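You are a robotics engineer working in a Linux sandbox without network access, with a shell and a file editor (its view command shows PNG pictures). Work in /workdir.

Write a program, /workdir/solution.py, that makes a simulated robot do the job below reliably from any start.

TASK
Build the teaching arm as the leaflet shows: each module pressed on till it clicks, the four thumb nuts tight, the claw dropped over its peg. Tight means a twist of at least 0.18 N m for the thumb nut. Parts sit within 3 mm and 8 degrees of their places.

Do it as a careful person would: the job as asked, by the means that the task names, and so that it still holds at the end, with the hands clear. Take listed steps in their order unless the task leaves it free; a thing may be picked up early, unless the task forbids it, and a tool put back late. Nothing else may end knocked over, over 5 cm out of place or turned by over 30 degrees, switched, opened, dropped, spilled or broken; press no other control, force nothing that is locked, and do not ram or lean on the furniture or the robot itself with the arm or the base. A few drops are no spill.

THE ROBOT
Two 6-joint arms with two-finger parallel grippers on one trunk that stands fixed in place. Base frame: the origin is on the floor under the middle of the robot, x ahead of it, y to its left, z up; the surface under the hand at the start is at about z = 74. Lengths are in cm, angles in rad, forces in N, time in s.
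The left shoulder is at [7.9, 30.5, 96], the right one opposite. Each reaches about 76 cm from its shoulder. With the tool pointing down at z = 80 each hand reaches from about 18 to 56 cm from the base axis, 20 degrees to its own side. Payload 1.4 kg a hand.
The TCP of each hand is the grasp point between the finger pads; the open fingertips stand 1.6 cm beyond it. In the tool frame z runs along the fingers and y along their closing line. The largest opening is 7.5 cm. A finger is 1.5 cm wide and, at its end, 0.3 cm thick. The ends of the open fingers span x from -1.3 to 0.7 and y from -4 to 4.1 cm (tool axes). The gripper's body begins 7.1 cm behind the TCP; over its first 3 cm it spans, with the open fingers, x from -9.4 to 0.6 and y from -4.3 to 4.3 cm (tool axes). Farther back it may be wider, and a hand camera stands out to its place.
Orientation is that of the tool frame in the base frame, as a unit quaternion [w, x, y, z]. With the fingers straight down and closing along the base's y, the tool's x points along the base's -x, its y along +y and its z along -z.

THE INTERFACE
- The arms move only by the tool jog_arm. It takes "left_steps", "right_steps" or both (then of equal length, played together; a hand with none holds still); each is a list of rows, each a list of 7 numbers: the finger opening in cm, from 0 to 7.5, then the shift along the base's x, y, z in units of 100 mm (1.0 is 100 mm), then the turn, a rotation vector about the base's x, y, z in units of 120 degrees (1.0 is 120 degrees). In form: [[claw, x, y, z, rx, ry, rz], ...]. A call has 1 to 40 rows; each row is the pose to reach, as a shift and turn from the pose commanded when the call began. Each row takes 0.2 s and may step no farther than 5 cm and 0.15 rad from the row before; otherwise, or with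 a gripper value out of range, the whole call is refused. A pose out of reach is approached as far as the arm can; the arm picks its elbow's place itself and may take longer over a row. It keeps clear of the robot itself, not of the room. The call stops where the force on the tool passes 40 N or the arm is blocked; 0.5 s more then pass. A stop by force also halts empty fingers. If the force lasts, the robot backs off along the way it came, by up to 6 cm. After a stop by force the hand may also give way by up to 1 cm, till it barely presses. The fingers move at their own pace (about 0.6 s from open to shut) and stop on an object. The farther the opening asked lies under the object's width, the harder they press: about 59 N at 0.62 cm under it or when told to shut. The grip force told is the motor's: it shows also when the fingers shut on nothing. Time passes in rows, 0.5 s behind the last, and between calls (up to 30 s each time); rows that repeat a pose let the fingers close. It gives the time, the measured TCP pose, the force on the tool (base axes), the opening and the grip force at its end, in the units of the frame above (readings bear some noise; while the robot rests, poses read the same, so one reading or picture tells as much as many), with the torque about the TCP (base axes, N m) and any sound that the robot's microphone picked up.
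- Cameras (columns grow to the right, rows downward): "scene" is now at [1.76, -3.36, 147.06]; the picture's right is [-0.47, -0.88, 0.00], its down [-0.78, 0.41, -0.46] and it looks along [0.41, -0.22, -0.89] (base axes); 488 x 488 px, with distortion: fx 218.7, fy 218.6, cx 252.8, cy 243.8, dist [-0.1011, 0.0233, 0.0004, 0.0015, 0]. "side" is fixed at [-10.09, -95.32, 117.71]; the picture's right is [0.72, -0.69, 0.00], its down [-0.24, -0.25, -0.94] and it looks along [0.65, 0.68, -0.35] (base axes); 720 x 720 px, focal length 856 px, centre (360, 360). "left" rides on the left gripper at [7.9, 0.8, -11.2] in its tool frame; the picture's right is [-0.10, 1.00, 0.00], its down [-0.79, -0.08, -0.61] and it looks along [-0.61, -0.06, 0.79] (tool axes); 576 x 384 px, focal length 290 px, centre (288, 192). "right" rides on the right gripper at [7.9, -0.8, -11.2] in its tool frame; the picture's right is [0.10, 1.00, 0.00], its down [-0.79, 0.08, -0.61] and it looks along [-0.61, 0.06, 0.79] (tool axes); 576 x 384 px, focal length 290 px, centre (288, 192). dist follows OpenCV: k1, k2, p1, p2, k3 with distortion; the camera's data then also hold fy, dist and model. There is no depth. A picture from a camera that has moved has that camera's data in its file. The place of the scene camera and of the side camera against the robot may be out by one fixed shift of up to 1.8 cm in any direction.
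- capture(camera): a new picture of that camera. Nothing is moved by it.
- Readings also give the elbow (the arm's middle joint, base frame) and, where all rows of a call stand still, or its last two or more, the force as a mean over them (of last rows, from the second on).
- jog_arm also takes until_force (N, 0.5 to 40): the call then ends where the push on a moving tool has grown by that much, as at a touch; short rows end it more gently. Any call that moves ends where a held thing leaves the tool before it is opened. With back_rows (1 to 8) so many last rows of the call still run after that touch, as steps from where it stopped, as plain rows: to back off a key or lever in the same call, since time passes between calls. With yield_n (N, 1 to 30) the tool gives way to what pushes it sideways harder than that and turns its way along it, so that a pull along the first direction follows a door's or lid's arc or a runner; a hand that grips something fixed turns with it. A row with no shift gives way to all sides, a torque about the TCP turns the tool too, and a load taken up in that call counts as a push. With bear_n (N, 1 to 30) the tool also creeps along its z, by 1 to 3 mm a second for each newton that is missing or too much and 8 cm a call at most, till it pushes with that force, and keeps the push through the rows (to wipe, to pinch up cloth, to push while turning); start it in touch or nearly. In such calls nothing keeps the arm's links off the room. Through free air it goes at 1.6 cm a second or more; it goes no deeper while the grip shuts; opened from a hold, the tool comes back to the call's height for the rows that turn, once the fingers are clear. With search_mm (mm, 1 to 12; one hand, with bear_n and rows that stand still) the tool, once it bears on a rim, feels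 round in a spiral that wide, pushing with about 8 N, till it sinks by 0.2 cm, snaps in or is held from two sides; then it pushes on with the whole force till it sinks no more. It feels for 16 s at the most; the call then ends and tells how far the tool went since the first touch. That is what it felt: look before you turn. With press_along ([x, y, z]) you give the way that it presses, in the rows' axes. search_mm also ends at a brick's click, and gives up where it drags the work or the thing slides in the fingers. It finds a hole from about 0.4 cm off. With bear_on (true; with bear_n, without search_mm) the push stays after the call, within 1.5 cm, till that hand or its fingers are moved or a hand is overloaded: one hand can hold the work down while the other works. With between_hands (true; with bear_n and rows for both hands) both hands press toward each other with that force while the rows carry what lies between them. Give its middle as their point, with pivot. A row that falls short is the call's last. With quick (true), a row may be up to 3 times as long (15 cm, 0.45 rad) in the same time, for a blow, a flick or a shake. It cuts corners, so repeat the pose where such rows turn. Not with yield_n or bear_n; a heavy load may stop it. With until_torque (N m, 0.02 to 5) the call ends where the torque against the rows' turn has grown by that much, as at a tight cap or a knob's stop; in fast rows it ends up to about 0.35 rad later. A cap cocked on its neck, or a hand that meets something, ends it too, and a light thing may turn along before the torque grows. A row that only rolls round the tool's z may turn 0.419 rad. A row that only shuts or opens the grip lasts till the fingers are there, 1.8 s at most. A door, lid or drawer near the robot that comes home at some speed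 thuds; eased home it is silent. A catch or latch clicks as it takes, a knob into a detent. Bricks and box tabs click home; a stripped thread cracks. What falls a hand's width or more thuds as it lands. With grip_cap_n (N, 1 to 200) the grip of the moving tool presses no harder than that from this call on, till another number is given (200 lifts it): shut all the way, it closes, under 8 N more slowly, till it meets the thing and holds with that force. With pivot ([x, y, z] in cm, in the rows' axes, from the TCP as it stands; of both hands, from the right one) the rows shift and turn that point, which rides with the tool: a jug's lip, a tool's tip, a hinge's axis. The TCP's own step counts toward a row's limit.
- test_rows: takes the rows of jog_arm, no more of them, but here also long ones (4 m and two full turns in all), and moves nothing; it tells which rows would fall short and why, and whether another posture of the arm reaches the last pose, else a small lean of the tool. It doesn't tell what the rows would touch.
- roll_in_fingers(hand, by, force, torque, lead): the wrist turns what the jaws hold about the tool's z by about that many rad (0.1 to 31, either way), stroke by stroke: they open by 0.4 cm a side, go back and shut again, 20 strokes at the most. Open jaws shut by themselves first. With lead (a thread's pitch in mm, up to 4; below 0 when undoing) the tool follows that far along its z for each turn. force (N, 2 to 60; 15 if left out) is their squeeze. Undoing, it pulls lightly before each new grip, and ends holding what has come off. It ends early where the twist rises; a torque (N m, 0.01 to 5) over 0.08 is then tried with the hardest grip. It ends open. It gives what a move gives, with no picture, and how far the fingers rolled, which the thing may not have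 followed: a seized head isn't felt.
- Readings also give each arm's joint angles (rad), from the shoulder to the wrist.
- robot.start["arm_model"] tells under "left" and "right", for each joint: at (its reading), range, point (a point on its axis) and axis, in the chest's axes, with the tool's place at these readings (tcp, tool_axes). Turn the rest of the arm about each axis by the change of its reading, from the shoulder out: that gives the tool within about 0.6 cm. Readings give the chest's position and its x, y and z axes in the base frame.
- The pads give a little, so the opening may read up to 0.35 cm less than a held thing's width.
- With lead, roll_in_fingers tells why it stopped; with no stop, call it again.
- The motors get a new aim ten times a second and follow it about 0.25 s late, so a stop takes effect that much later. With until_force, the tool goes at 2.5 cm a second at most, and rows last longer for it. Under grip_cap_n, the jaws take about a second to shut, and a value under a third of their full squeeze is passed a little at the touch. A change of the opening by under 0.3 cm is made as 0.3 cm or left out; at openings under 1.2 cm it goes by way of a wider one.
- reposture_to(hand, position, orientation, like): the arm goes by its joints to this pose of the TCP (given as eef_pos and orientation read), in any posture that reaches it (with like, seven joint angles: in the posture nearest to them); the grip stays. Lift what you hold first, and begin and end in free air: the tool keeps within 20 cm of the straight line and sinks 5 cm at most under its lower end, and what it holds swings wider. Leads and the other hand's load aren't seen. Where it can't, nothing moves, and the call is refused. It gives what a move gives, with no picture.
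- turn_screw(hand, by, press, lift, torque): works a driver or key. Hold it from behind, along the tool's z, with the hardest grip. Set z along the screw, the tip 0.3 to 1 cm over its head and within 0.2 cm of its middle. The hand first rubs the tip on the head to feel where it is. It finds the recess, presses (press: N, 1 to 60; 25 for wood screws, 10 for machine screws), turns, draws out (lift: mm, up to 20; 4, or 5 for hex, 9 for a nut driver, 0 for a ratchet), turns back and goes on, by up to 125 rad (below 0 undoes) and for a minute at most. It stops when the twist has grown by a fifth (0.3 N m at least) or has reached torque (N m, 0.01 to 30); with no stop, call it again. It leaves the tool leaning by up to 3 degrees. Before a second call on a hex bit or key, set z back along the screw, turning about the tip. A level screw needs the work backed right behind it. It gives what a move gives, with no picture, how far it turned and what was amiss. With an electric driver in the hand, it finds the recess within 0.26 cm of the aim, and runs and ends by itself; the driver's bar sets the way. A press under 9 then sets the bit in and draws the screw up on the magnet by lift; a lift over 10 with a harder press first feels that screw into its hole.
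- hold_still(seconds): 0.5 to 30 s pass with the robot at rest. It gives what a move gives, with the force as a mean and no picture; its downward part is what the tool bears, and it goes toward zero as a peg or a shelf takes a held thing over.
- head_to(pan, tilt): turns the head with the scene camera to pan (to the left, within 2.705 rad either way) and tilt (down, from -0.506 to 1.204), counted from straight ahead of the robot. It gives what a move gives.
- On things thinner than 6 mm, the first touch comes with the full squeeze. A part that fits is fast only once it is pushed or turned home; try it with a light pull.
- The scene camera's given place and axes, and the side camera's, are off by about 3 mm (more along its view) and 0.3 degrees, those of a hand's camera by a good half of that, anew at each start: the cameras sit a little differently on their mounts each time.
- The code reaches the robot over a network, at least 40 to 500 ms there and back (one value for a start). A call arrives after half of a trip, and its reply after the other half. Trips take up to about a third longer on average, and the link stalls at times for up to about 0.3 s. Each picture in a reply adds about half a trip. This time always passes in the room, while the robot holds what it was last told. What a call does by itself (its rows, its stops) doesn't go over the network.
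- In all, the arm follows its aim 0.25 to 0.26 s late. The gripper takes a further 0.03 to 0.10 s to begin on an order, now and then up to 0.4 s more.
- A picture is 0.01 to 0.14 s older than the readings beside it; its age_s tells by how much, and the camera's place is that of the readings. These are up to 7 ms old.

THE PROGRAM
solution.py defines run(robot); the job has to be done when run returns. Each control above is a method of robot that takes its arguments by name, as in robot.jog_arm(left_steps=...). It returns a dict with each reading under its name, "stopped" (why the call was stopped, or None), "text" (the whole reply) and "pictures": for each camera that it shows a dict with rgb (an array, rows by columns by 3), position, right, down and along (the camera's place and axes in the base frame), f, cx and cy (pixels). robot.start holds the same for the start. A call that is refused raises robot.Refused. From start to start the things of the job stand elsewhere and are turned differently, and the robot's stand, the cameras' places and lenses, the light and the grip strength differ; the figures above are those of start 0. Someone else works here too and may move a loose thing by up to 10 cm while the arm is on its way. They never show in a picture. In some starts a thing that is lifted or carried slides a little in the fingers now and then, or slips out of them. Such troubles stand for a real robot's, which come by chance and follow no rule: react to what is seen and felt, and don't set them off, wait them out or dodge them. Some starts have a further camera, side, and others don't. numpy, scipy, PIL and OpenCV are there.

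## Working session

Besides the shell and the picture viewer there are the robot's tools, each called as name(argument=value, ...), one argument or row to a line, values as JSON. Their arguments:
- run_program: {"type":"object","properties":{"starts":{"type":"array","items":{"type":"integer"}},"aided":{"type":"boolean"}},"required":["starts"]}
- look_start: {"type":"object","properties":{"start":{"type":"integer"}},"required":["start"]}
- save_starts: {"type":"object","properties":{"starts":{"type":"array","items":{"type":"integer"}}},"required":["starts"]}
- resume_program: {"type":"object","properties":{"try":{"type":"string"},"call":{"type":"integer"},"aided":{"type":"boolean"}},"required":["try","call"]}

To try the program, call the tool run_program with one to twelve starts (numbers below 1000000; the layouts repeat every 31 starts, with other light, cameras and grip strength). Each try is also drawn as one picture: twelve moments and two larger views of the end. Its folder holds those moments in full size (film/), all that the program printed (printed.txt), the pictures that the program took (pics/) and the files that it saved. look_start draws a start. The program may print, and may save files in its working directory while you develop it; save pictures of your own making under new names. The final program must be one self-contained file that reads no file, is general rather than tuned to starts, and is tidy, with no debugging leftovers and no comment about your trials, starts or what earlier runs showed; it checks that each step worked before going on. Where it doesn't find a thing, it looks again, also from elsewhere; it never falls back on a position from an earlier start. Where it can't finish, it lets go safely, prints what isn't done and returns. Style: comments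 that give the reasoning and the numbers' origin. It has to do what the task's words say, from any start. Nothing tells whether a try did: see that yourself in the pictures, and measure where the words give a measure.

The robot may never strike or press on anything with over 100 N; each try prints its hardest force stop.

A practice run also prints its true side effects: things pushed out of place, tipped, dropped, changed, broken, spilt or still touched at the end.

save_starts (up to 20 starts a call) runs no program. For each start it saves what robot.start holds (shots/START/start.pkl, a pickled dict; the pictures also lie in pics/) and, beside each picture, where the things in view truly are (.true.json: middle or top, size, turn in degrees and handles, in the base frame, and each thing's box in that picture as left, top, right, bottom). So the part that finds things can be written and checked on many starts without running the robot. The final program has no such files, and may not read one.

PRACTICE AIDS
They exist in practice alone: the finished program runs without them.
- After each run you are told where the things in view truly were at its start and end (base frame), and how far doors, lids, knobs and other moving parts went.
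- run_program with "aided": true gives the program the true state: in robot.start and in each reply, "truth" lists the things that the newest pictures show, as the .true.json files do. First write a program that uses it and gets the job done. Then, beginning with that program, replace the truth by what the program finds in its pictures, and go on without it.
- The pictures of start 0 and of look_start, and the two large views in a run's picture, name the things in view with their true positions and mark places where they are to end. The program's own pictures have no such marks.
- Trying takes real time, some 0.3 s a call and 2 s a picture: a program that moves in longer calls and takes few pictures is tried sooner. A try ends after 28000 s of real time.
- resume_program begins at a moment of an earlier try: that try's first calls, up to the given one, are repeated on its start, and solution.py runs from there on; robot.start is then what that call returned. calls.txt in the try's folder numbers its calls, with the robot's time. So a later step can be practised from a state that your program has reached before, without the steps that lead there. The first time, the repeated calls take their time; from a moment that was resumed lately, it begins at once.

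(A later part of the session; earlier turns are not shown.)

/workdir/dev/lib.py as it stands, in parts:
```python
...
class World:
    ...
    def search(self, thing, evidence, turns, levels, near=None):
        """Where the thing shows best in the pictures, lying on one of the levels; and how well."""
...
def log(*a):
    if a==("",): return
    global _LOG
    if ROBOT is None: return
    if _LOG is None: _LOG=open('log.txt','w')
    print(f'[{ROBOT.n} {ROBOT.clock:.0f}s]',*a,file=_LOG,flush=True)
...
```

View /workdir/v/a.png

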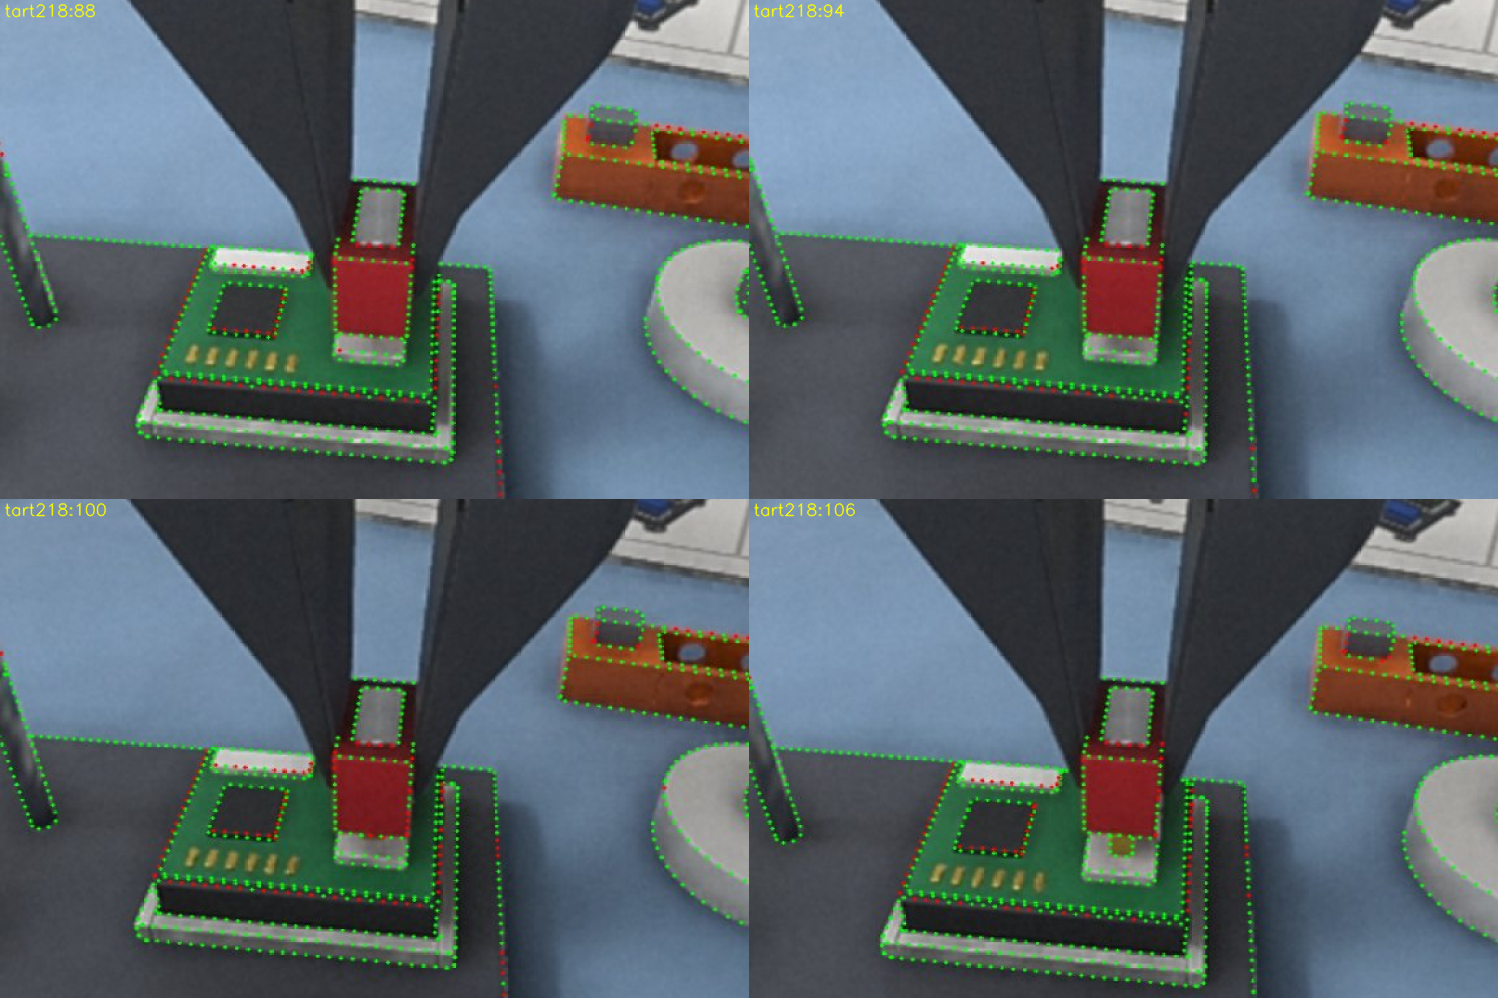

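```bash
cd /workdir; sed -n 330,728p src/h_job.py
```

```text
    def prove(self):
        """Turns on in small steps with a firmer grip; returns whether it twice reads tight."""
        self.return_to(self.middle + 15 * DEG)
        twists = [0, self.turn_to(self.middle + 5 * DEG, self.firm)]
        if self.arm.squeeze < self.firm / 4:
            self.nut.found = False
            raise Setback('the fingers have missed it')
        while sorted(twists)[-2] < self.TIGHT and len(twists) < 9 and self.heading > self.swing.last:
            if len(twists) > 3 and max(twists) < self.FREE:
                break
            self.arm.jog(self.arc(self.heading - 5 * DEG)[1:])
            twists.append(self.arm.torque[2])
        log('  prove', self.firm, np.array(twists), self.arm.squeeze)   #DEV
        twist = sorted(twists)[-2]
        # In between, it is the pads that slip.
        self.firm += 8 * (.22 < twist < self.TIGHT)
        return twist >= self.TIGHT

    def run_down(self):
        sweep, unproved = self.swing.first - self.swing.last, 0
        # Twice the six turns of the thread are allowed for.
        for _ in range(int(24 * np.pi / sweep)):
            # The pictures give the height to about a turn of the 1 mm thread.
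            unproved += sweep * (self.height() < .13)
            if self.stroke() or unproved > 2 * np.pi:
                unproved = 0
                if self.prove():
                    return True
        return False

    def visit(self, work):
        """Comes to the nut, does the work and draws back."""
        self.see()
        try:
            self.come_in()
            return work()
        finally:
            # Opening before anything else, as the least turn back would slacken it.
            self.arm.opening = self.OPEN
            let_go(self.arm, self.OPEN, 3.5)

    def run(self):
        """A nut can bind short of its seat and be free again after it has been let go.

        So it has to prove tight on a further visit, and on three if it still looks high.
        """
        for _ in range(4):
            if not self.visit(self.run_down):
                break
            if all(self.visit(self.prove) for _ in range(1 if self.height() < .07 else 3)):
                return
        raise Setback('it does not get tight')


# ---------------------------------------------------------------- the job

class Job:
    def __init__(self, robot):
        self.robot, self.world = robot, World(robot)
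        self.chance, self.failures = np.random.default_rng(0), 0
        # Each hand's full squeeze, the arm that last moved, and the latest grip with its gap.
        self.squeeze, self.last_arm, self.grip, self.gap = {}, None, None, 0.
        self.done = []

    def whim(self, count):
        return self.chance.uniform(0, .5 * min(self.failures, 3), count)

    # ---- getting about

    def park(self, arm):
        side = np.sign(arm.foot[1])
        T = pose((30, 42 * side, 99), tool_axes(20 * DEG * side, 5 * DEG))
        if np.linalg.norm(step_between(T, arm.tool.pose)[:3]) > 11:
            travel(self.world, arm, arm.inverse(T))

    def bring(self, arm, q, opening=None):
        for other in self.world.arms:
            if other is not arm:
                self.park(other)
        travel(self.world, arm, q, opening)
        self.last_arm = arm

    def view_of(self, arm, spot, **how):
        """A picture of a spot, or None if the arm can't get one."""
        q = vantage(self.world, arm, np.array(spot, float), **how)
        if q is None:
            return None
        self.bring(arm, q, WIDEST)
        return arm.capture()

    # ---- finding

    def survey(self):
        """Finds the base, then photographs the table to both sides of it."""
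        world = self.world
        right, left = world.arms
        for y in (-12, -35, 5, -55):
            view = self.view_of(right, (50, y, TABLE_Z))
            world.take_tint(right, [view])
            merit, T = world.sight_base(right, view)
            if merit > .25:
                break
        else:
            raise Setback('the base is not to be seen')
        shots = [(right, view)]
        for arm, offsets in ((right, ((14, -8), (16, -32), (-6, -14), (-6, -34))),
                             (left, ((0, 0), (14, 16), (16, 36), (-6, 14), (-6, 36)))):
            for offset in offsets:
                view = self.view_of(arm, (*(T[:2, 3] + offset), TABLE_Z))
                shots += [(arm, view)] if view else []
        world.survey(shots)
        for name in SOUGHT:
            if not world[name].known:
                try:
                    self.seek(world[name])
                except Setback as setback:
                    print(f'{setback}; it will be sought again later')

    def seek(self, thing):
        """Looks for a lost thing: around its last place from several sides, then everywhere."""
        world = self.world
        thing = next(t for t in thing.chain()[::-1] if not t.found)
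        base, last = world['base'].pose[:3, 3], thing.pose[:3, 3]
        views = []
        if last.any():
            views = [(last, 17, 0), ((*last[:2], TABLE_Z), 23, .6), ((*last[:2], TABLE_Z), 23, -.6)]
        spots = [base + (dx, dy, 0) for dx in (-14, 2, 18) for dy in (-42, -21, 0, 21, 42)]
        spots.sort(key=lambda spot: np.linalg.norm(spot - last))
        views += [(spot, 20, swing) for swing in (0, .6) for spot in spots]
        log('SEEK', thing.name, last)   #DEV
        for spot, height, swing in views:
            shot = self.look_at(spot, height=height, swing=swing)
            if not shot:
                continue
            if thing.name in PLATEAUS:
                found = world.relock(*shot, thing) or world.find(*shot, thing)
            else:
                found = world.relock(*shot, thing) or world.find(*shot, thing, range(6), ASTRAY)
                found = found and (thing.parent or self.examine(thing))
            if found:
                return
        raise Setback(f'the {thing.name} is not to be seen')

    def look_at(self, spot, **how):
        """The nearer arm and its picture of a spot, or None."""
        arm = min(self.world.arms, key=lambda arm: np.linalg.norm(arm.foot - spot))
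        view = self.view_of(arm, spot, **how)
        if view:
            self.world.study(arm, view)
        return view and (arm, view)

    def examine(self, thing):
        """Takes close-ups from three sides, as one picture doesn't tell how a fallen part lies."""
        world, spot = self.world, move(thing.pose, thing.shape.middle)
        thing.found, shots, close_ups = False, [], []
        for swing in (-.8, .8, 0):
            shot = self.look_at(spot, height=12, swing=swing)
            if shot:
                shots.append(shot)
                close_ups.append(world.evidence(*shot))
        if shots and world.find(*shots[-1], thing, range(6), LIKELY, close_ups):
            for arm, view in shots:
                arm.recall(view)
                world.study(arm, view)
            log('   examined', thing.name, thing.pose[:3, 3], round(lean_of(thing.pose) / DEG, 1))   #DEV
        return thing.found

    # ---- handling

    def pick(self, part, plan):
        world, arm, grip = self.world, plan.arm, plan.grip
        thing, planned = world[part.name], world[part.name].pose
        standoff = grip.standoff
        self.bring(arm, arm.joints_for(back(planned @ grip.pose, standoff)), plan.opening)
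        for far in (True, False):
            view = arm.capture()
            world.confirm(arm, view, world.study(arm, view), thing)
            if far and part.kind == 'disc' and thing.parent is None:
                world.read_peg(arm, view, thing)
            moved = step_between(planned, thing.pose)
            log('  approach', fmt(step_between(arm.tool.pose, thing.pose @ grip.pose)), 'moved', fmt(moved))   #DEV
            if np.linalg.norm(moved[:3]) > 2 or np.linalg.norm(moved[3:]) > 12 * DEG:
                raise Setback('it lies elsewhere than thought', blame=False)
            if far:
                arm.steer(*(back(thing.pose @ grip.pose, d) for d in (standoff - .8, 2.2)), stride=1.2)
        rows = arm.rows_for(arm.line([back(thing.pose @ grip.pose, d) for d in (1.5, 0)], .8))
        arm.jog(rows + rows[-1:] * 3, [plan.opening] * (len(rows) + 1) + [0, 0])
        log('  gripped', arm.gap, arm.squeeze, arm.force, fmt(step_between(arm.tool.pose, thing.pose @ grip.pose)))   #DEV
        self.gap = arm.gap
        if not grip.hold.width - grip.hold.boss - .43 < self.gap < grip.width + .27:
            self.world.kalman.loosen(thing, spread6(.5, .1, 2, 8))
            let_go(arm, plan.opening, standoff)
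            raise Setback(f'the fingers met something {self.gap:.1f} cm wide')
        self.squeeze[arm] = arm.squeeze
        if world['stand'].parent is thing:
            world['stand'].attach(None)
        thing.attach(arm.tool)
        arm.held, self.grip, thing.support, thing.fitted = thing, grip, 0, False
        self.square_up(arm, thing, grip)

    def lift(self, arm, rise):
        world, thing = self.world, arm.held
        arm.steer(raised(arm.tool.pose, rise), stride=1.2)
        world.kalman.loosen(thing, [.04, .01, .04, .1 * DEG, .4 * DEG, .1 * DEG])
        before = thing.local   #DEV
        watch(world, arm)
        log('  lifted', fmt(step_between(before, thing.local)), round(float(thing.support), 2), arm.gap)   #DEV

    def square_up(self, arm, thing, grip):
        """Feeds in that shutting the fingers has centred the part and laid it flat to the pads."""
        kalman, flat_sided = self.world.kalman, grip.hold.closing is not None
        yaw = 6 if flat_sided else 2 if thing.kind == 'disc' else 0
        # Pads that have missed a boss hold the part by the middle of its body.
        centre = grip.centre * [arm.gap > grip.hold.width - .43, 1, 1]
        # A part that is met askew either turns to the pads or stays wedged by its corners.
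        if grip.skew and arm.gap < grip.hold.width + .1:
            thing.local = thing.local @ pose(centre, yaw=grip.skew) @ pose(-centre)
        elif grip.skew:
            flat_sided = False
        kalman.loosen(thing, [.05 + .4 * abs(grip.skew), .4, .03, 2 * DEG, .7 * DEG, yaw * DEG],
                      thing.local[:3, :3] @ about(2, grip.heading))
        T, slopes = thing.within(arm.tool)
        lever = T[:3, :3] @ centre
        rows = [(slopes[:3] - cross_matrix(lever) @ slopes[3:])[1]]
        residuals, spread = [-(T[:3, 3] + lever)[1]], [.04]
        for axis in [UP] + flat_sided * [about(2, grip.heading)[:, 0]]:
            along = T[:3, :3] @ axis
            rows.append(-(cross_matrix(along) @ slopes[3:])[1])
            residuals.append(-along[1])
            spread.append(.4 * DEG)
        kalman.observe(np.array(rows), np.array(residuals), spread)

    def put_down(self, arm, spot, opening):
        """Sets the held part on the table, feeling for it."""
        world, thing = self.world, arm.held
        self.bring(arm, arm.joints_for(raised(spot, 2.5) @ inv(thing.local)))
        watch(world, arm)
        arm.steer(raised(spot, .7) @ inv(thing.local), stride=.7)
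        unloaded = arm.force[2]
        for height in (-.1, -.4, -.7, -1.):
            arm.steer(raised(spot, height) @ inv(thing.local), stride=.3, free=False)
            log('  down', height, arm.force, unloaded)   #DEV
            if arm.force[2] > unloaded + 3:
                break
        thing.rest_on(None, thing.shape.on_table(thing.pose), spread6(.3, .03, .2, 3))
        let_go(arm, opening, self.grip.standoff)
        view = arm.capture()
        world.confirm(arm, view, world.study(arm, view), thing)

    def relay(self, part, spot, plan):
        """Takes a part to another spot on the table."""
        thing = self.world[part.name]
        self.pick(part, plan)
        self.lift(plan.arm, 3.5)
        arrival = spot @ plan.spin @ plan.grip.pose @ thing.local
        self.put_down(plan.arm, thing.shape.on_table(arrival), plan.release)

    def set_aside(self, arm):
        """Puts the held part on a free spot that leaves the hand room, lying as it does now."""
        thing = arm.held
        spots = free_spots(self.world, thing, rest_of(thing.pose))
        grasps = spots @ inv(thing.local)
        rooms = [(*hand_room(self.world, arm, thing, [raised(grasps[k], .4)], self.grip, 2.5, (1.4,)),
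                  spots[k]) for k in np.argsort(strain(arm, grasps, 3.5))[:40]]
        opening, _, spot = max(rooms, key=lambda room: min(room[1], .1))
        self.put_down(arm, spot, opening)

    def free_hands(self):
        """After a setback: sets down what a hand still holds, and draws the hands back."""
        world = self.world
        for arm in world.arms:
            thing = arm.held
            if thing:
                arm.jog([arm.aim] * 2)
            if thing and arm.gap < .3:
                # It has slipped out, and lies somewhere below.
                thing.rest_on(None, thing.shape.on_table(thing.pose), spread6(1, .05, .5, 6))
                arm.held, thing.found = None, False
            elif thing:
                if arm.gap < self.gap - 1:
                    # It has slipped, and the fingers have caught it by its narrower top.
                    top = thing.pose[2, 3] + thing.shape.extent(thing.pose[2, :3])[1]
                    fall = max(0, top - move(arm.tool.pose, PAD)[2] - .7)
                    thing.local = inv(arm.tool.pose) @ raised(thing.pose, -fall)
                self.set_aside(arm)
            elif clearance(world, arm, arm.q, arm.gap)[0] < .5:
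                let_go(arm, max(arm.opening, min(arm.gap + 1.2, WIDEST)), 4)

    # ---- one part after another

    def shift_of(self, part):
        """How far a part is from its seat."""
        T = inv(self.world[part.host].pose) @ self.world[part.name].pose
        return T[:3, 3] - part.seat[:3, 3]

    def is_on(self, part):
        """Only what was pushed home counts: a part that falls onto its seat merely looks so."""
        fast = part.clicks or part.kind == 'nut'
        return self.world[part.name].fitted and abs(self.shift_of(part)).max() < (1.2 if fast else .3)

    def set_on(self, part):
        """Takes a part to its seat, by way of the table where that gives a much better grip."""
        world, thing = self.world, self.world[part.name]
        for _ in range(4):
            righting = rest_of(thing.pose) and plan_righting(world, part, thing.pose, self.whim)
            if righting:
                log('===== righting', part.name, rest_of(thing.pose), rest_of(righting[0]))   #DEV
                self.relay(part, *righting)
        if rest_of(thing.pose):
            raise Setback('it lies toppled over')
        *aside, height = self.shift_of(part)
        over_seat = np.linalg.norm(aside) < .5
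        engaged = over_seat and thing.parent is world[part.host] and height < part.depth - .1
        for _ in range(3):
            target = world[part.host].pose @ part.seat
            plan = plan_move(world, part, thing.pose, target, True, self.whim)
            cost = plan.cost if plan else np.inf
            stopover = cost > 1.6 and not over_seat and plan_stopover(
                world, part, thing.pose, target, self.whim)
            if not stopover or stopover[0] + 1.2 > cost:
                break
            _, spot, plan = stopover
            log('===== stopover', part.name, plan.arm.side, round(plan.grip.heading / DEG), round(plan.grip.tilt / DEG), round(plan.grip.skew / DEG), 'cost %.1f -> %.1f' % (cost, stopover[0]), spot[:2, 3])   #DEV
            self.relay(part, spot, plan)
            plan = None
        if not plan:
            raise Setback('no hand can take it to its seat')
        log('=====', part.name, plan.arm.side, round(plan.grip.heading / DEG), round(plan.grip.tilt / DEG), 'cost %.1f' % plan.cost, plan.opening, plan.release)   #DEV
        self.pick(part, plan)
        fitting = Fitting(world, part, plan, engaged)
        if not engaged:
            self.lift(plan.arm, max(3.5, over_seat * (part.depth + 2 - height)))
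            self.bring(plan.arm, plan.arm.joints_for(fitting.goal(part.depth + 2)))
        fitting.run()

    def tighten(self, part):
        world = self.world
        swing = plan_swing(world, world[part.name], (world['base'].pose @ part.seat)[:3, 3],
                           Tightening.OPEN, self.last_arm)
        arm = swing.arm
        log('===== strokes', part.name, arm.side, 'tilt', round(swing.grip.tilt / DEG), 'sweep', round((swing.first - swing.last) / DEG), 'secs', round(swing.seconds()))   #DEV
        dump(self, f'j{ROBOT.n}_tig{part.name[-1]}.pkl')   #DEV
        tightening = Tightening(world, part, swing, self.squeeze.get(arm, 55.))
        self.bring(arm, arm.joints_for(back(tightening.at(tightening.heading), 4.5)), Tightening.OPEN)
        tightening.run()

    def fit(self, part):
        """Gets one part on, starting afresh after each setback. Returns whether it is on."""
        thing, self.failures = self.world[part.name], 0
        for attempt in range(14):
            try:
                if attempt:
                    self.free_hands()
                for needed in (self.world['base'], thing):
                    while not needed.known:
                        self.seek(needed)
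                if not self.is_on(part):
                    self.set_on(part)
                if self.is_on(part):
                    thing.attach(self.world[part.host])
                    if part.kind == 'nut':
                        self.tighten(part)
                    return True
            except (Setback, self.robot.Refused) as setback:
                print(f'{part.name}: {setback}')
                log('SETBACK', part.name, setback, '|', ' '.join(f'{f.name}:{f.lineno}' for f in traceback.extract_tb(setback.__traceback__)))   #DEV
                self.failures += getattr(setback, 'blame', True)
                if self.failures > 4:
                    break
                # Repeated trouble may mean that it doesn't lie the way it seems to.
                thing.found &= self.failures < 2 or thing.parent is not None
        return False

    def run(self):
        try:
            self.survey()
            self.build()
        except (Setback, self.robot.Refused) as setback:
            print(setback)
        self.finish()

    def build(self):
        for part in PARTS[len(self.done):]:
            dump(self, f'j{ROBOT.n}_{part.name[:3] + part.name[-1]}.pkl')   #DEV
            if not self.fit(part):
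                break
            self.done.append(part)

    def finish(self):
        """Lets go of everything, takes the hands clear and says what is not done."""
        for step in (self.free_hands, *(lambda arm=arm: self.park(arm) for arm in self.world.arms)):
            try:
                step()
            except (Setback, self.robot.Refused) as setback:
                print(setback)
        missing = [part.name for part in PARTS if part not in self.done]
        print('Not done: ' + ', '.join(missing) if missing else 'The teaching arm is built.')
        log('END', missing)   #DEV
```

```bash
cd /workdir; grep -n "class Part" -A62 src/g_plan.py | head -110; grep -m3 "see enter T" runs/035_start219/log.txt
```

```text
139:class Part:
140-    """How a part goes on: onto what, where, how deep it slides in, and how it can be held."""
141-
142-    def __init__(self, name, host, place, depth, clicks, holds):
143-        self.name, self.host, self.seat, self.depth = name, host, pose(place), depth
144-        self.kind, self.clicks = name.rstrip(' 1234'), clicks
145-        self.holds = [Hold(*hold) for hold in holds]
146-
147-
148-# In the leaflet's order. A depth is the height of the wall, peg or stud that the part goes over.
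149-PARTS = [
150-    Part('board', 'base', (6.79, 3.02, 1.4), .5, True,
151-         [(0, 0, 0, 5.6, .65, 0, 1.35), (90, 0, 0, 4., .65, 0, 1.35, .4)]),
152-    Part('battery', 'base', (6.79, -3.79, 1.4), .5, False,
153-         [(0, 0, 0, 5.6, .7, 0, 1.8), (90, 0, 0, 3., .7, 0, 1.8, .4)]),
154-    Part('servo', 'base', (-4.21, 0, 1.4), .5, True,
155-         [(0, 0, 0, 4., .9, 2.2, 3.5), (90, 0, 0, 2., .9, 2.2, 3.5, .4)]),
156-    Part('radio', 'board', (1.39, 0, 1.7), .64, True,
157-         [(0, 0, 0, 1.4, .3, 0, 1.9), (90, 0, 0, 2.4, .3, 0, 1.9, .4)]),
158-    *[Part(f'spacer {n + 1}', 'base', (x, y, 1.4), 5., False, [(None, 0, 0, 1.4, 1., 2.6, 3.8)])
159-      for n, (x, y) in enumerate(STUDS)],
160-    # On its stand the fingertips can reach below the deck; on the table they have to touch that.
161-    Part('deck', 'base', (-4.2, 0, 5.2), 1.2, False,
162-         [hold for floor, cost in ((-.6, 0), (0, .5)) for hold in
163-          [(90, 0, 0, 5.2, floor, 0, .54, cost)] + [(0, x, y, 2.2, floor, 0, .54, cost + .4)
164-                                                    for x in (-4.5, 4.5) for y in (-3.8, 3.8)]]),
165-    *[Part(f'nut {n + 1}', 'base', (x, y, 5.8), .58, False, [(None, 0, 0, 2.5, .25, 0, 1.2)])
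166-      for n, (x, y) in enumerate(STUDS)],
167-    Part('disc', 'servo', (0, 0, 4.42), .82, True, [(None, 0, 0, 5.2, .25, 0, 1.3)]),
168-    Part('shoulder', 'disc', (0, 0, 1.3), .88, True,
169-         [(0, 0, 0, 4.2, .5, 1.8, 3.35), (90, 0, 0, 2.85, .5, 2.1, 3., .4, .45)]),
170-    Part('upper', 'shoulder', (0, 0, 3.4), .88, True,
171-         [(0, 0, 0, 3., .3, 1., 5.75), (90, 0, 0, 3., .5, 2.5, 5.75)]),
172-    Part('elbow', 'upper', (0, 0, 5.8), .88, True,
173-         [(0, 0, 0, 3.2, .4, 1.5, 2.65), (90, 0, 0, 2.45, .4, 1.7, 2.3, .4, .5)]),
174-    # For its peg the fingers open less than the block under it is long, so they can't catch that.
175-    Part('forearm', 'elbow', (0, 0, 2.7), .88, True,
176-         [(90, .3, 0, 2.4, .25, 0, 1.75), (0, 0, 0, 1.36, 1.85, 0, 2.6, .4, 0, 1.1)]),
177-    Part('head', 'forearm', (0, 0, 1.75), .88, True,
178-         [(90, 0, 0, 2.6, .3, 1.3, 2.35), (0, .24, 0, 2.7, .4, 1.6, 2.2, .4, .5)]),
179-    Part('claw', 'forearm', (7.5, 0, .45), .88, False,
180-         [(90, -.2, 0, 3.35, .3, 0, 2.), (0, 0, 0, 3., 1.25, 0, 2., .4)]),
181-]
182-
183-
184-class Grip:
185-    """One way to hold a part: the tool's pose in the part's frame, and the hold that it uses.
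186-
187-    The pads come to the hold's faces turned by skew, and find the part that much wider; they go so
188-    far beyond its middle. They sit high enough for the hand to clear the table in each of the
189-    given ways for the part to lie.
190-    """
191-
192-    TIPS = np.array([[-.9, 0, 1.65], [.4, 0, 1.65]])
193-
194-    def __init__(self, shape, hold, heading, tilt, skew=0., beyond=0., rests=(0,)):
195-        self.shape, self.hold, self.heading, self.tilt, self.skew = shape, hold, heading, tilt, skew
196-        R = tool_axes(heading + skew, tilt)
197-        self.centre = np.array([hold.x, hold.y, (hold.floor + hold.top) / 2])
198-        for rest in rests:
199-            up = RESTS[rest][2]
200-            ground, top = shape.extent(up)
201-            floor, best, top = ((ground + .25, self.centre @ up, top - .1) if rest
[35 51s]   see enter T (-0.14 0.17 0.53|0.2 0.1 -0.0) F [0.2 0.5 8.7] aim [0. 0.] ray [-0.05  0.85 -0.52]
[37 54s]   see enter T (-0.12 0.16 0.52|0.5 -0.0 0.1) F [-8.7 -5.2  6.3] aim [0. 0.] ray [-0.05  0.86 -0.51]
[43 59s]   see enter T (-0.07 0.16 0.52|0.5 0.2 -0.2) F [-4.5 -1.4  2.9] aim [0. 0.] ray [-0.05  0.86 -0.51]
```

```bash
cd /workdir; cat > dev/t_land.py <<'E'
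import re,glob,sys,collections
import numpy as np
D={'board':.5,'battery':.5,'servo':.5,'radio':.64,'deck':1.2,'disc':.82,'shoulder':.88,'upper':.88,'elbow':.88,'forearm':.88,'head':.88,'claw':.88,'spacer':5.}
H=collections.defaultdict(list); tries=collections.defaultdict(list)
for f in sorted(sum([glob.glob(f'/workdir/runs/{r}_*/log.txt') for r in sys.argv[1:]],[])):
    part=None; seq=[]
    def flush():
        if part in D and seq:
            tries[part].append(len(seq))
            for i,(c,s) in enumerate(seq):
                H[part].append((s[2]-D[part], np.hypot(s[0],s[1]), i==len(seq)-1))
                if -.18<=s[2]-D[part]<-.04: print(f.split('/')[-2],part,c,s,'next',[tuple(x[1]) for x in seq[i+1:i+3]], 'n',len(seq))
    for l in open(f):
        m=re.search(r'===== (\w+)',l)
        if m: flush(); part=m.group(1); seq=[]
        m=re.search(r'^\[(\d+) .*see enter T \(([-\d.]+) ([-\d.]+) ([-\d.]+)',l)
        if m: seq.append((m.group(1),[float(m.group(k)) for k in (2,3,4)]))
    flush()
for p in D:
    a=np.array(H[p]); 
    if len(a): print(p, 'looks mean %.1f max %d'%(np.mean(tries[p]),max(tries[p])), np.histogram(a[:,0],[-9,-.3,-.24,-.18,-.12,-.06,0,.06,.12,.18,9])[0])
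E
python dev/t_land.py 030 033 035
```

```text
030_start156 radio 114 [0.0, -0.03, 0.49] next [(-0.0, -0.02, 0.45)] n 2
030_start159 servo 80 [0.04, -0.03, 0.42] next [(-0.06, -0.16, 0.53), (-0.05, -0.15, 0.54)] n 9
030_start159 servo 92 [-0.03, -0.04, 0.42] next [(0.01, 0.01, 0.25)] n 9
030_start159 radio 117 [-0.0, -0.0, 0.49] next [(-0.0, -0.01, 0.38)] n 2
030_start159 disc 680 [0.01, 0.02, 0.67] next [(0.03, -0.04, 0.47)] n 2
030_start159 upper 716 [0.05, 0.14, 0.79] next [(-0.01, -0.0, 0.58)] n 2
030_start159 head 771 [0.01, 0.19, 0.73] next [(-0.08, -0.08, 0.87), (0.01, 0.17, 0.74)] n 5
030_start159 head 777 [0.01, 0.17, 0.74] next [(-0.03, -0.05, 0.87), (0.01, 0.17, 0.7)] n 5
030_start162 disc 671 [-0.01, -0.06, 0.69] next [(0.01, -0.11, 0.31)] n 4
030_start164 radio 114 [-0.02, -0.02, 0.6] next [(-0.02, -0.02, 0.63), (-0.07, 0.21, 0.71)] n 18
030_start164 radio 132 [-0.03, -0.01, 0.49] next [(-0.02, -0.01, 0.45)] n 18
030_start164 deck 247 [-0.04, 0.09, 1.14] next [(-0.07, -0.06, 0.99)] n 2
030_start164 claw 837 [-0.09, 0.08, 0.76] next [(-0.02, -0.05, 0.64)] n 2
030_start169 radio 95 [0.01, -0.01, 0.53] next [(0.01, -0.02, 0.45)] n 5
030_start169 spacer 191 [-0.16, -0.0, 4.96] next [(-0.13, -0.0, 4.97), (-0.02, 0.01, 4.63)] n 3
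030_start171 radio 95 [0.0, -0.03, 0.6] next [(0.01, -0.04, 0.38)] n 2
030_start171 shoulder 757 [0.08, -0.02, 0.84] next [(-0.16, 0.18, 0.92), (0.01, 0.09, 0.61)] n 4
030_start171 upper 785 [-0.03, 0.09, 0.83] next [(-0.04, -0.24, 0.87), (-0.02, 0.04, 0.76)] n 6
030_start171 upper 791 [-0.02, 0.04, 0.76] next [(-0.02, -0.08, 0.48)] n 6
030_start171 head 874 [0.02, 0.23, 0.8] next [(-0.07, -0.04, 0.86), (0.04, 0.2, 1.2)] n 5
030_start172 radio 99 [-0.02, 0.0, 0.54] next [(-0.03, -0.0, 0.51), (-0.07, 0.15, 0.72)] n 5
030_start172 radio 101 [-0.03, -0.0, 0.51] next [(-0.07, 0.15, 0.72), (-0.02, -0.03, 0.72)] n 5
030_start172 spacer 128 [-0.05, -0.03, 4.82] next [] n 1
030_start172 elbow 689 [-0.08, 0.08, 0.77] next [(-0.06, -0.08, 0.39)] n 2
030_start175 board 40 [0.02, -0.04, 0.38] next [(0.0, -0.05, 0.17)] n 4
030_start175 radio 96 [0.0, 0.02, 0.52] next [(0.01, 0.01, 0.48), (-0.01, -0.16, 0.7)] n 12
030_start175 radio 98 [0.01, 0.01, 0.48] next [(-0.01, -0.16, 0.7), (-0.04, 0.27, 0.7)] n 12
030_start175 radio 128 [-0.0, -0.02, 0.53] next [(0.0, -0.02, 0.4)] n 12
030_start175 elbow 682 [0.03, -0.0, 0.73] next [(-0.02, -0.27, 0.2)] n 2
030_start178 disc 697 [0.09, 0.01, 0.71] next [(0.03, -0.03, 0.18)] n 2
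030_start178 upper 739 [-0.02, -0.08, 0.77] next [(-0.01, 0.05, 0.1)] n 3
030_start178 forearm 779 [-0.05, 0.06, 0.72] next [(0.01, -0.05, 0.21)] n 2
030_start178 head 809 [-0.02, -0.09, 0.73] next [(-0.02, -0.11, 0.65)] n 4
030_start181 servo 78 [0.01, 0.02, 0.38] next [(-0.03, -0.03, 0.31)] n 4
030_start181 radio 97 [-0.01, -0.0, 0.5] next [(-0.0, -0.01, 0.36)] n 2
030_start181 elbow 608 [-0.01, 0.07, 0.72] next [(-0.01, -0.1, 0.8), (-0.13, 0.0, 0.78)] n 6
030_start181 elbow 610 [-0.01, -0.1, 0.8] next [(-0.13, 0.0, 0.78), (-0.14, 0.03, 0.77)] n 6
030_start181 elbow 614 [-0.13, 0.0, 0.78] next [(-0.14, 0.03, 0.77), (0.02, -0.02, 0.78)] n 6
030_start181 elbow 616 [-0.14, 0.03, 0.77] next [(0.02, -0.02, 0.78), (-0.03, 0.03, 0.08)] n 6
030_start181 elbow 620 [0.02, -0.02, 0.78] next [(-0.03, 0.03, 0.08)] n 6
030_start181 forearm 639 [0.05, 0.13, 0.72] next [(0.01, -0.11, 0.82), (0.13, -0.07, 0.8)] n 4
030_start181 forearm 643 [0.01, -0.11, 0.82] next [(0.13, -0.07, 0.8), (0.03, -0.03, 0.42)] n 4
030_start181 forearm 647 [0.13, -0.07, 0.8] next [(0.03, -0.03, 0.42)] n 4
030_start181 head 672 [0.01, 0.08, 0.76] next [(-0.07, -0.03, 0.86), (-0.02, -0.02, 0.88)] n 10
030_start181 head 680 [0.01, 0.11, 0.73] next [(0.26, -0.13, 0.87), (0.23, -0.15, 0.89)] n 10
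030_start182 radio 103 [0.01, -0.01, 0.56] next [(0.01, -0.03, 0.47), (0.0, -0.02, 0.36)] n 3
030_start182 radio 105 [0.01, -0.03, 0.47] next [(0.0, -0.02, 0.36)] n 3
030_start182 spacer 126 [-0.02, 0.06, 4.86] next [(0.0, -0.06, 4.62)] n 2
030_start185 radio 95 [-0.0, -0.07, 0.52] next [(-0.01, -0.07, 0.56), (-0.01, -0.09, 0.51)] n 8
030_start185 radio 97 [-0.01, -0.07, 0.56] next [(-0.01, -0.09, 0.51), (-0.01, -0.09, 0.54)] n 8
030_start185 radio 101 [-0.01, -0.09, 0.51] next [(-0.01, -0.09, 0.54), (0.25, -0.2, 0.76)] n 8
030_start185 radio 103 [-0.01, -0.09, 0.54] next [(0.25, -0.2, 0.76), (0.25, -0.2, 0.76)] n 8
030_start185 radio 115 [-0.01, -0.11, 0.59] next [(-0.01, -0.11, 0.45)] n 8
030_start185 upper 805 [0.04, -0.1, 0.75] next [(-0.04, 0.1, 0.83), (-0.17, -0.01, 0.83)] n 5
030_start185 upper 809 [-0.04, 0.1, 0.83] next [(-0.17, -0.01, 0.83), (-0.02, -0.0, 0.6)] n 5
030_start185 upper 811 [-0.17, -0.01, 0.83] next [(-0.02, -0.0, 0.6)] n 5
030_start185 forearm 863 [0.02, -0.02, 0.78] next [(0.03, 0.03, 0.59)] n 2
030_start185 head 883 [0.0, 0.06, 0.76] next [(-0.07, -0.16, 0.89), (0.01, 0.07, 0.73)] n 6
030_start185 head 889 [0.01, 0.07, 0.73] next [(-0.01, 0.04, 0.78), (-0.03, -0.15, 0.87)] n 6
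030_start185 head 891 [-0.01, 0.04, 0.78] next [(-0.03, -0.15, 0.87), (-0.01, 0.06, 0.59)] n 6
033_start189 board 46 [-0.08, 0.05, 0.43] next [(0.01, -0.04, 0.29)] n 6
033_start189 servo 114 [-0.02, 0.06, 0.37] next [(-0.01, 0.08, 0.29)] n 5
033_start189 radio 135 [0.0, 0.01, 0.5] next [(0.01, 0.0, 0.51), (0.14, -0.32, 0.68)] n 7
033_start189 radio 137 [0.01, 0.0, 0.51] next [(0.14, -0.32, 0.68), (0.14, -0.32, 0.69)] n 7
033_start189 radio 147 [0.0, -0.02, 0.52] next [(0.0, -0.02, 0.5), (0.01, -0.03, 0.32)] n 7
033_start189 radio 149 [0.0, -0.02, 0.5] next [(0.01, -0.03, 0.32)] n 7
033_start189 spacer 170 [0.01, -0.0, 4.86] next [(0.05, -0.06, 4.45)] n 2
033_start189 upper 832 [-0.02, -0.14, 0.81] next [(0.01, -0.03, 0.14)] n 3
033_start189 head 893 [-0.01, 0.03, 0.74] next [(-0.04, 0.0, 0.87), (-0.0, -0.06, 0.87)] n 4
033_start196 spacer 147 [-0.02, -0.07, 4.83] next [(0.03, 0.02, 4.59)] n 5
033_start196 elbow 689 [-0.02, 0.21, 0.84] next [(-0.05, 0.2, 0.84), (-0.02, 0.02, 0.34)] n 3
033_start196 elbow 691 [-0.05, 0.2, 0.84] next [(-0.02, 0.02, 0.34)] n 3
033_start196 head 729 [-0.0, 0.13, 0.72] next [(-0.02, 0.12, 0.77), (-0.15, 0.2, 0.86)] n 5
033_start196 head 731 [-0.02, 0.12, 0.77] next [(-0.15, 0.2, 0.86), (-0.16, 0.22, 0.85)] n 5
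033_start197 forearm 593 [-0.17, 0.11, 0.83] next [(0.0, 0.05, 0.48)] n 2
033_start199 forearm 672 [0.21, -0.01, 0.82] next [(-0.14, -0.04, 0.83), (0.04, -0.11, 0.82)] n 4
033_start199 forearm 676 [-0.14, -0.04, 0.83] next [(0.04, -0.11, 0.82), (-0.02, 0.01, 0.16)] n 4
033_start199 forearm 680 [0.04, -0.11, 0.82] next [(-0.02, 0.01, 0.16)] n 4
033_start203 radio 85 [-0.01, 0.0, 0.47] next [(-0.01, 0.01, 0.37)] n 2
033_start203 deck 174 [0.03, 0.14, 1.13] next [(-0.11, 0.05, 1.29), (-0.06, -0.06, 0.41)] n 4
033_start203 head 812 [0.01, 0.14, 0.71] next [(0.01, 0.09, 0.76), (0.02, 0.09, 0.7)] n 5
033_start203 head 814 [0.01, 0.09, 0.76] next [(0.02, 0.09, 0.7), (0.0, 0.07, 0.74)] n 5
033_start203 head 820 [0.0, 0.07, 0.74] next [(0.02, 0.07, 0.68)] n 5
033_start204 servo 69 [-0.12, -0.02, 0.44] next [(-0.01, 0.04, 0.1)] n 2
033_start204 radio 88 [-0.0, -0.04, 0.53] next [(0.0, -0.05, 0.36)] n 2
033_start205 servo 77 [0.05, -0.06, 0.36] next [(-0.03, 0.07, 0.51), (0.04, -0.06, 0.22)] n 4
033_start205 radio 99 [-0.01, -0.01, 0.5] next [(-0.01, -0.01, 0.37)] n 2
033_start205 elbow 730 [0.07, 0.05, 0.78] next [(-0.04, -0.05, 0.71), (0.01, 0.01, 0.32)] n 3
033_start205 elbow 732 [-0.04, -0.05, 0.71] next [(0.01, 0.01, 0.32)] n 3
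033_start208 spacer 233 [0.01, 0.07, 4.87] next [(-0.07, 0.02, 4.81)] n 14
033_start208 shoulder 670 [0.04, -0.02, 0.8] next [(-0.32, 0.34, 1.19), (-0.16, 0.15, 0.97)] n 5
033_start208 head 753 [0.0, -0.01, 0.81] next [(0.0, -0.02, 0.67)] n 2
033_start211 board 34 [-0.04, 0.0, 0.43] next [(-0.03, -0.03, 0.15)] n 2
033_start211 upper 763 [0.07, -0.04, 0.79] next [(0.03, -0.05, 0.16)] n 10
033_start211 head 832 [0.0, 0.02, 0.74] next [(-0.01, -0.02, 0.78), (0.0, 0.06, 0.61)] n 3
033_start211 head 834 [-0.01, -0.02, 0.78] next [(0.0, 0.06, 0.61)] n 3
033_start211 claw 855 [-0.11, 0.12, 0.8] next [(0.0, -0.03, 0.5)] n 2
033_start214 upper 626 [0.04, 0.07, 0.79] next [(0.03, -0.05, 0.71), (0.01, 0.01, 0.51)] n 3
033_start214 upper 628 [0.03, -0.05, 0.71] next [(0.01, 0.01, 0.51)] n 3
033_start214 forearm 666 [0.04, 0.08, 0.72] next [(-0.03, 0.03, 0.2)] n 2
033_start215 radio 112 [-0.02, -0.07, 0.58] next [(-0.02, -0.07, 0.42)] n 10
035_start218 servo 69 [0.05, 0.03, 0.45] next [(-0.02, -0.05, 0.31)] n 2
035_start218 radio 94 [0.01, -0.04, 0.46] next [(0.01, -0.04, 0.5), (-0.0, -0.04, 0.62)] n 24
035_start218 radio 96 [0.01, -0.04, 0.5] next [(-0.0, -0.04, 0.62), (-0.0, -0.05, 0.53)] n 24
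035_start218 radio 102 [-0.0, -0.05, 0.53] next [(-0.03, 0.27, 0.74), (-0.03, 0.25, 0.75)] n 24
035_start218 radio 124 [-0.01, -0.06, 0.52] next [(-0.02, -0.06, 0.55), (-0.05, 0.25, 0.74)] n 24
035_start218 radio 126 [-0.02, -0.06, 0.55] next [(-0.05, 0.25, 0.74), (-0.05, 0.26, 0.75)] n 24
035_start219 radio 107 [-0.0, -0.01, 0.52] next [(-0.01, -0.03, 0.33)] n 2
035_start219 upper 680 [0.01, 0.06, 0.8] next [(0.03, -0.08, 0.41)] n 2
035_start219 head 747 [0.01, 0.11, 0.73] next [(0.0, -0.09, 0.85), (0.0, 0.13, 0.72)] n 5
035_start219 head 753 [0.0, 0.13, 0.72] next [(-0.05, -0.09, 0.86), (0.01, 0.16, 0.68)] n 5
035_start221 radio 87 [0.01, -0.01, 0.53] next [(0.01, -0.02, 0.38)] n 2
035_start221 head 704 [-0.01, 0.08, 0.76] next [(-0.03, -0.06, 0.86), (-0.01, 0.09, 0.73)] n 15
035_start221 head 710 [-0.01, 0.09, 0.73] next [(-0.02, 0.07, 0.74), (-0.01, 0.07, 0.73)] n 15
035_start221 head 712 [-0.02, 0.07, 0.74] next [(-0.01, 0.07, 0.73), (-0.03, 0.04, 0.81)] n 15
035_start221 head 716 [-0.01, 0.07, 0.73] next [(-0.03, 0.04, 0.81), (0.06, -0.1, 0.88)] n 15
035_start221 head 718 [-0.03, 0.04, 0.81] next [(0.06, -0.1, 0.88), (-0.31, -0.15, 0.9)] n 15
035_start221 head 730 [-0.04, 0.03, 0.8] next [(-0.12, -0.2, 0.87), (-0.06, -0.09, 0.86)] n 15
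035_start221 head 740 [-0.03, 0.02, 0.84] next [(0.19, 0.24, 0.88), (-0.03, 0.12, 0.65)] n 15
035_start221 claw 763 [-0.03, 0.06, 0.76] next [(-0.02, -0.08, 0.62)] n 2
035_start224 radio 86 [-0.0, 0.03, 0.48] next [(0.0, 0.01, 0.51), (-0.0, 0.01, 0.55)] n 12
035_start224 radio 88 [0.0, 0.01, 0.51] next [(-0.0, 0.01, 0.55), (-0.0, -0.0, 0.66)] n 12
035_start224 radio 92 [-0.0, 0.01, 0.55] next [(-0.0, -0.0, 0.66), (-0.0, 0.01, 0.51)] n 12
035_start224 radio 98 [-0.0, 0.01, 0.51] next [(-0.0, 0.0, 0.5), (-0.01, 0.01, 0.52)] n 12
035_start224 radio 100 [-0.0, 0.0, 0.5] next [(-0.01, 0.01, 0.52), (-0.0, -0.0, 0.55)] n 12
035_start224 radio 104 [-0.01, 0.01, 0.52] next [(-0.0, -0.0, 0.55), (-0.12, -0.21, 0.7)] n 12
035_start224 radio 106 [-0.0, -0.0, 0.55] next [(-0.12, -0.21, 0.7), (-0.01, -0.01, 0.52)] n 12
035_start224 radio 112 [-0.01, -0.01, 0.52] next [(-0.07, -0.21, 0.7), (-0.01, -0.0, 0.36)] n 12
035_start224 deck 211 [-0.05, -0.06, 1.04] next [(0.03, 0.09, 1.1), (-0.06, -0.07, 1.0)] n 4
035_start224 deck 215 [0.03, 0.09, 1.1] next [(-0.06, -0.07, 1.0)] n 4
035_start224 upper 646 [-0.08, 0.04, 0.76] next [(0.01, -0.05, 0.63)] n 2
035_start224 elbow 669 [-0.06, 0.04, 0.71] next [(0.03, -0.05, 0.62)] n 3
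035_start224 head 719 [-0.03, 0.0, 0.71] next [(-0.05, -0.04, 0.83), (-0.03, 0.04, 0.68)] n 3
035_start224 head 721 [-0.05, -0.04, 0.83] next [(-0.03, 0.04, 0.68)] n 3
035_start226 head 736 [-0.03, 0.01, 0.73] next [(0.01, 0.01, 0.87), (0.18, 0.17, 0.89)] n 5
035_start228 head 644 [0.01, 0.01, 0.71] next [(0.01, -0.03, 0.69)] n 2
035_start230 radio 101 [-0.01, 0.02, 0.56] next [(-0.0, 0.01, 0.52), (0.17, -0.23, 0.7)] n 16
035_start230 radio 103 [-0.0, 0.01, 0.52] next [(0.17, -0.23, 0.7), (0.18, -0.23, 0.72)] n 16
035_start230 radio 119 [0.0, -0.05, 0.49] next [(-0.0, -0.06, 0.52), (-0.0, -0.06, 0.53)] n 16
035_start230 radio 121 [-0.0, -0.06, 0.52] next [(-0.0, -0.06, 0.53), (-0.01, -0.06, 0.53)] n 16
035_start230 radio 125 [-0.0, -0.06, 0.53] next [(-0.01, -0.06, 0.53), (-0.1, 0.38, 0.89)] n 16
035_start230 radio 127 [-0.01, -0.06, 0.53] next [(-0.1, 0.38, 0.89), (-0.02, 0.24, 0.77)] n 16
035_start230 radio 143 [-0.0, -0.09, 0.57] next [(-0.01, -0.09, 0.39)] n 16
035_start230 upper 707 [-0.07, 0.06, 0.75] next [(0.09, -0.12, 0.78), (-0.04, 0.03, 0.7)] n 4
035_start230 upper 709 [0.09, -0.12, 0.78] next [(-0.04, 0.03, 0.7), (0.03, -0.09, 0.6)] n 4
035_start230 forearm 764 [-0.18, -0.02, 0.81] next [(-0.02, 0.05, 0.49)] n 2
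035_start233 radio 89 [0.0, -0.01, 0.52] next [(0.0, -0.02, 0.33)] n 2
035_start233 shoulder 755 [-0.1, -0.03, 0.8] next [(-0.15, 0.09, 1.01), (-0.09, -0.07, 0.85)] n 5
035_start233 upper 781 [0.04, 0.1, 0.76] next [(0.01, -0.01, 0.52)] n 2
035_start233 head 858 [0.01, 0.15, 0.75] next [(0.02, 0.17, 0.71), (0.01, 0.16, 0.62)] n 4
035_start233 head 862 [0.02, 0.17, 0.71] next [(0.01, 0.16, 0.62)] n 4
035_start233 claw 883 [-0.09, -0.08, 0.84] next [(0.06, 0.16, 0.81), (0.25, -0.14, 0.91)] n 5
035_start233 claw 887 [0.06, 0.16, 0.81] next [(0.25, -0.14, 0.91), (0.0, 0.04, 0.06)] n 5
035_start236 servo 95 [0.05, -0.0, 0.37] next [(0.05, 0.08, 0.43), (0.0, 0.0, 0.18)] n 6
035_start236 servo 99 [0.05, 0.08, 0.43] next [(0.0, 0.0, 0.18)] n 6
035_start236 radio 117 [-0.01, 0.0, 0.54] next [(-0.02, 0.0, 0.4)] n 2
035_start236 elbow 662 [-0.04, 0.05, 0.76] next [(-0.02, -0.06, 0.66)] n 2
035_start236 head 699 [-0.01, 0.03, 0.72] next [(-0.02, 0.01, 0.78), (-0.01, 0.01, 0.68)] n 3
035_start236 head 701 [-0.02, 0.01, 0.78] next [(-0.01, 0.01, 0.68)] n 3
035_start240 board 47 [-0.02, -0.14, 0.35] next [(-0.14, 0.14, 0.53), (0.02, -0.15, 0.43)] n 7
035_start240 board 53 [0.02, -0.15, 0.43] next [(-0.04, -0.06, 0.21)] n 7
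035_start240 upper 861 [0.07, 0.13, 0.82] next [(-0.02, -0.03, 0.73), (-0.02, -0.0, 0.41)] n 3
035_start240 upper 863 [-0.02, -0.03, 0.73] next [(-0.02, -0.0, 0.41)] n 3
035_start240 forearm 901 [-0.06, 0.11, 0.72] next [(-0.03, 0.04, 0.25)] n 2
035_start240 head 923 [0.01, 0.1, 0.72] next [(-0.01, 0.08, 0.8), (0.01, 0.12, 0.78)] n 7
035_start240 head 925 [-0.01, 0.08, 0.8] next [(0.01, 0.12, 0.78), (-0.02, 0.09, 0.84)] n 7
035_start240 head 929 [0.01, 0.12, 0.78] next [(-0.02, 0.09, 0.84), (-0.24, 0.09, 0.9)] n 7
035_start240 head 931 [-0.02, 0.09, 0.84] next [(-0.24, 0.09, 0.9), (-0.11, -0.03, 0.88)] n 7
035_start243 spacer 197 [-0.0, 0.01, 4.87] next [(-0.07, -0.05, 4.74)] n 4
035_start243 deck 216 [-0.0, -0.02, 1.04] next [(-0.06, -0.08, 0.71)] n 2
035_start243 forearm 740 [-0.05, -0.1, 0.82] next [(-0.0, 0.04, 0.17)] n 3
035_start243 head 761 [-0.01, -0.04, 0.77] next [(-0.01, -0.05, 0.68)] n 2
035_start247 radio 107 [0.01, -0.03, 0.52] next [(0.02, -0.04, 0.51), (0.26, 0.08, 0.74)] n 10
035_start247 radio 109 [0.02, -0.04, 0.51] next [(0.26, 0.08, 0.74), (0.02, -0.06, 0.58)] n 10
035_start247 radio 115 [0.02, -0.06, 0.58] next [(-0.03, 0.29, 0.76), (0.01, -0.06, 0.76)] n 10
035_start247 radio 125 [0.01, -0.06, 0.49] next [(0.01, -0.07, 0.52), (0.01, -0.07, 0.52)] n 10
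035_start247 radio 127 [0.01, -0.07, 0.52] next [(0.01, -0.07, 0.52), (0.0, -0.07, 0.42)] n 10
035_start247 radio 131 [0.01, -0.07, 0.52] next [(0.0, -0.07, 0.42)] n 10
035_start247 spacer 186 [-0.07, 0.0, 4.88] next [(-0.04, -0.03, 4.72)] n 2
035_start247 disc 747 [-0.0, -0.0, 0.68] next [(0.01, -0.07, 0.19)] n 2
035_start247 shoulder 765 [0.09, 0.04, 0.83] next [(0.03, -0.11, 0.15)] n 2
035_start247 upper 785 [0.08, 0.05, 0.74] next [(-0.09, 0.39, 1.17), (-0.0, -0.19, 0.84)] n 6
035_start247 upper 791 [-0.0, -0.19, 0.84] next [(0.11, 0.15, 0.78), (0.04, 0.01, 0.49)] n 6
035_start247 upper 795 [0.11, 0.15, 0.78] next [(0.04, 0.01, 0.49)] n 6
035_start247 forearm 847 [0.21, 0.18, 0.81] next [(-0.01, 0.06, 0.37)] n 2
board looks mean 2.0 max 7 [32  1  3  1  4  6 22  3  0  0]
battery looks mean 1.3 max 6 [34  1  1  0  0  6  4  0  0  0]
servo looks mean 2.2 max 9 [26  4  6  3  4 11 20  3  1  1]
radio looks mean 4.7 max 24 [ 4 14 18 22 32  6 17 48 10  3]
deck looks mean 1.4 max 4 [28  4  2  2  3  1  1  6  2  0]
disc looks mean 2.0 max 7 [23  5  5  3  1  1 29  0  0  0]
shoulder looks mean 2.2 max 5 [28  2  3  0  2  4 15 14  2  1]
upper looks mean 2.5 max 10 [27  4  3  5 12  6 20  5  1  1]
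elbow looks mean 1.6 max 6 [26  3  5  4  7  9  0  0  0  0]
forearm looks mean 1.9 max 4 [29  3  2  4  8  5  8  0  1  2]
head looks mean 3.7 max 15 [ 0  7 28 22 15 25 18  3  0  1]
claw looks mean 1.6 max 5 [23  4  5  0  4  1 11  2  1  0]
spacer looks mean 1.8 max 14 [117  12   8   7   0   3  52  42   4   0]
```

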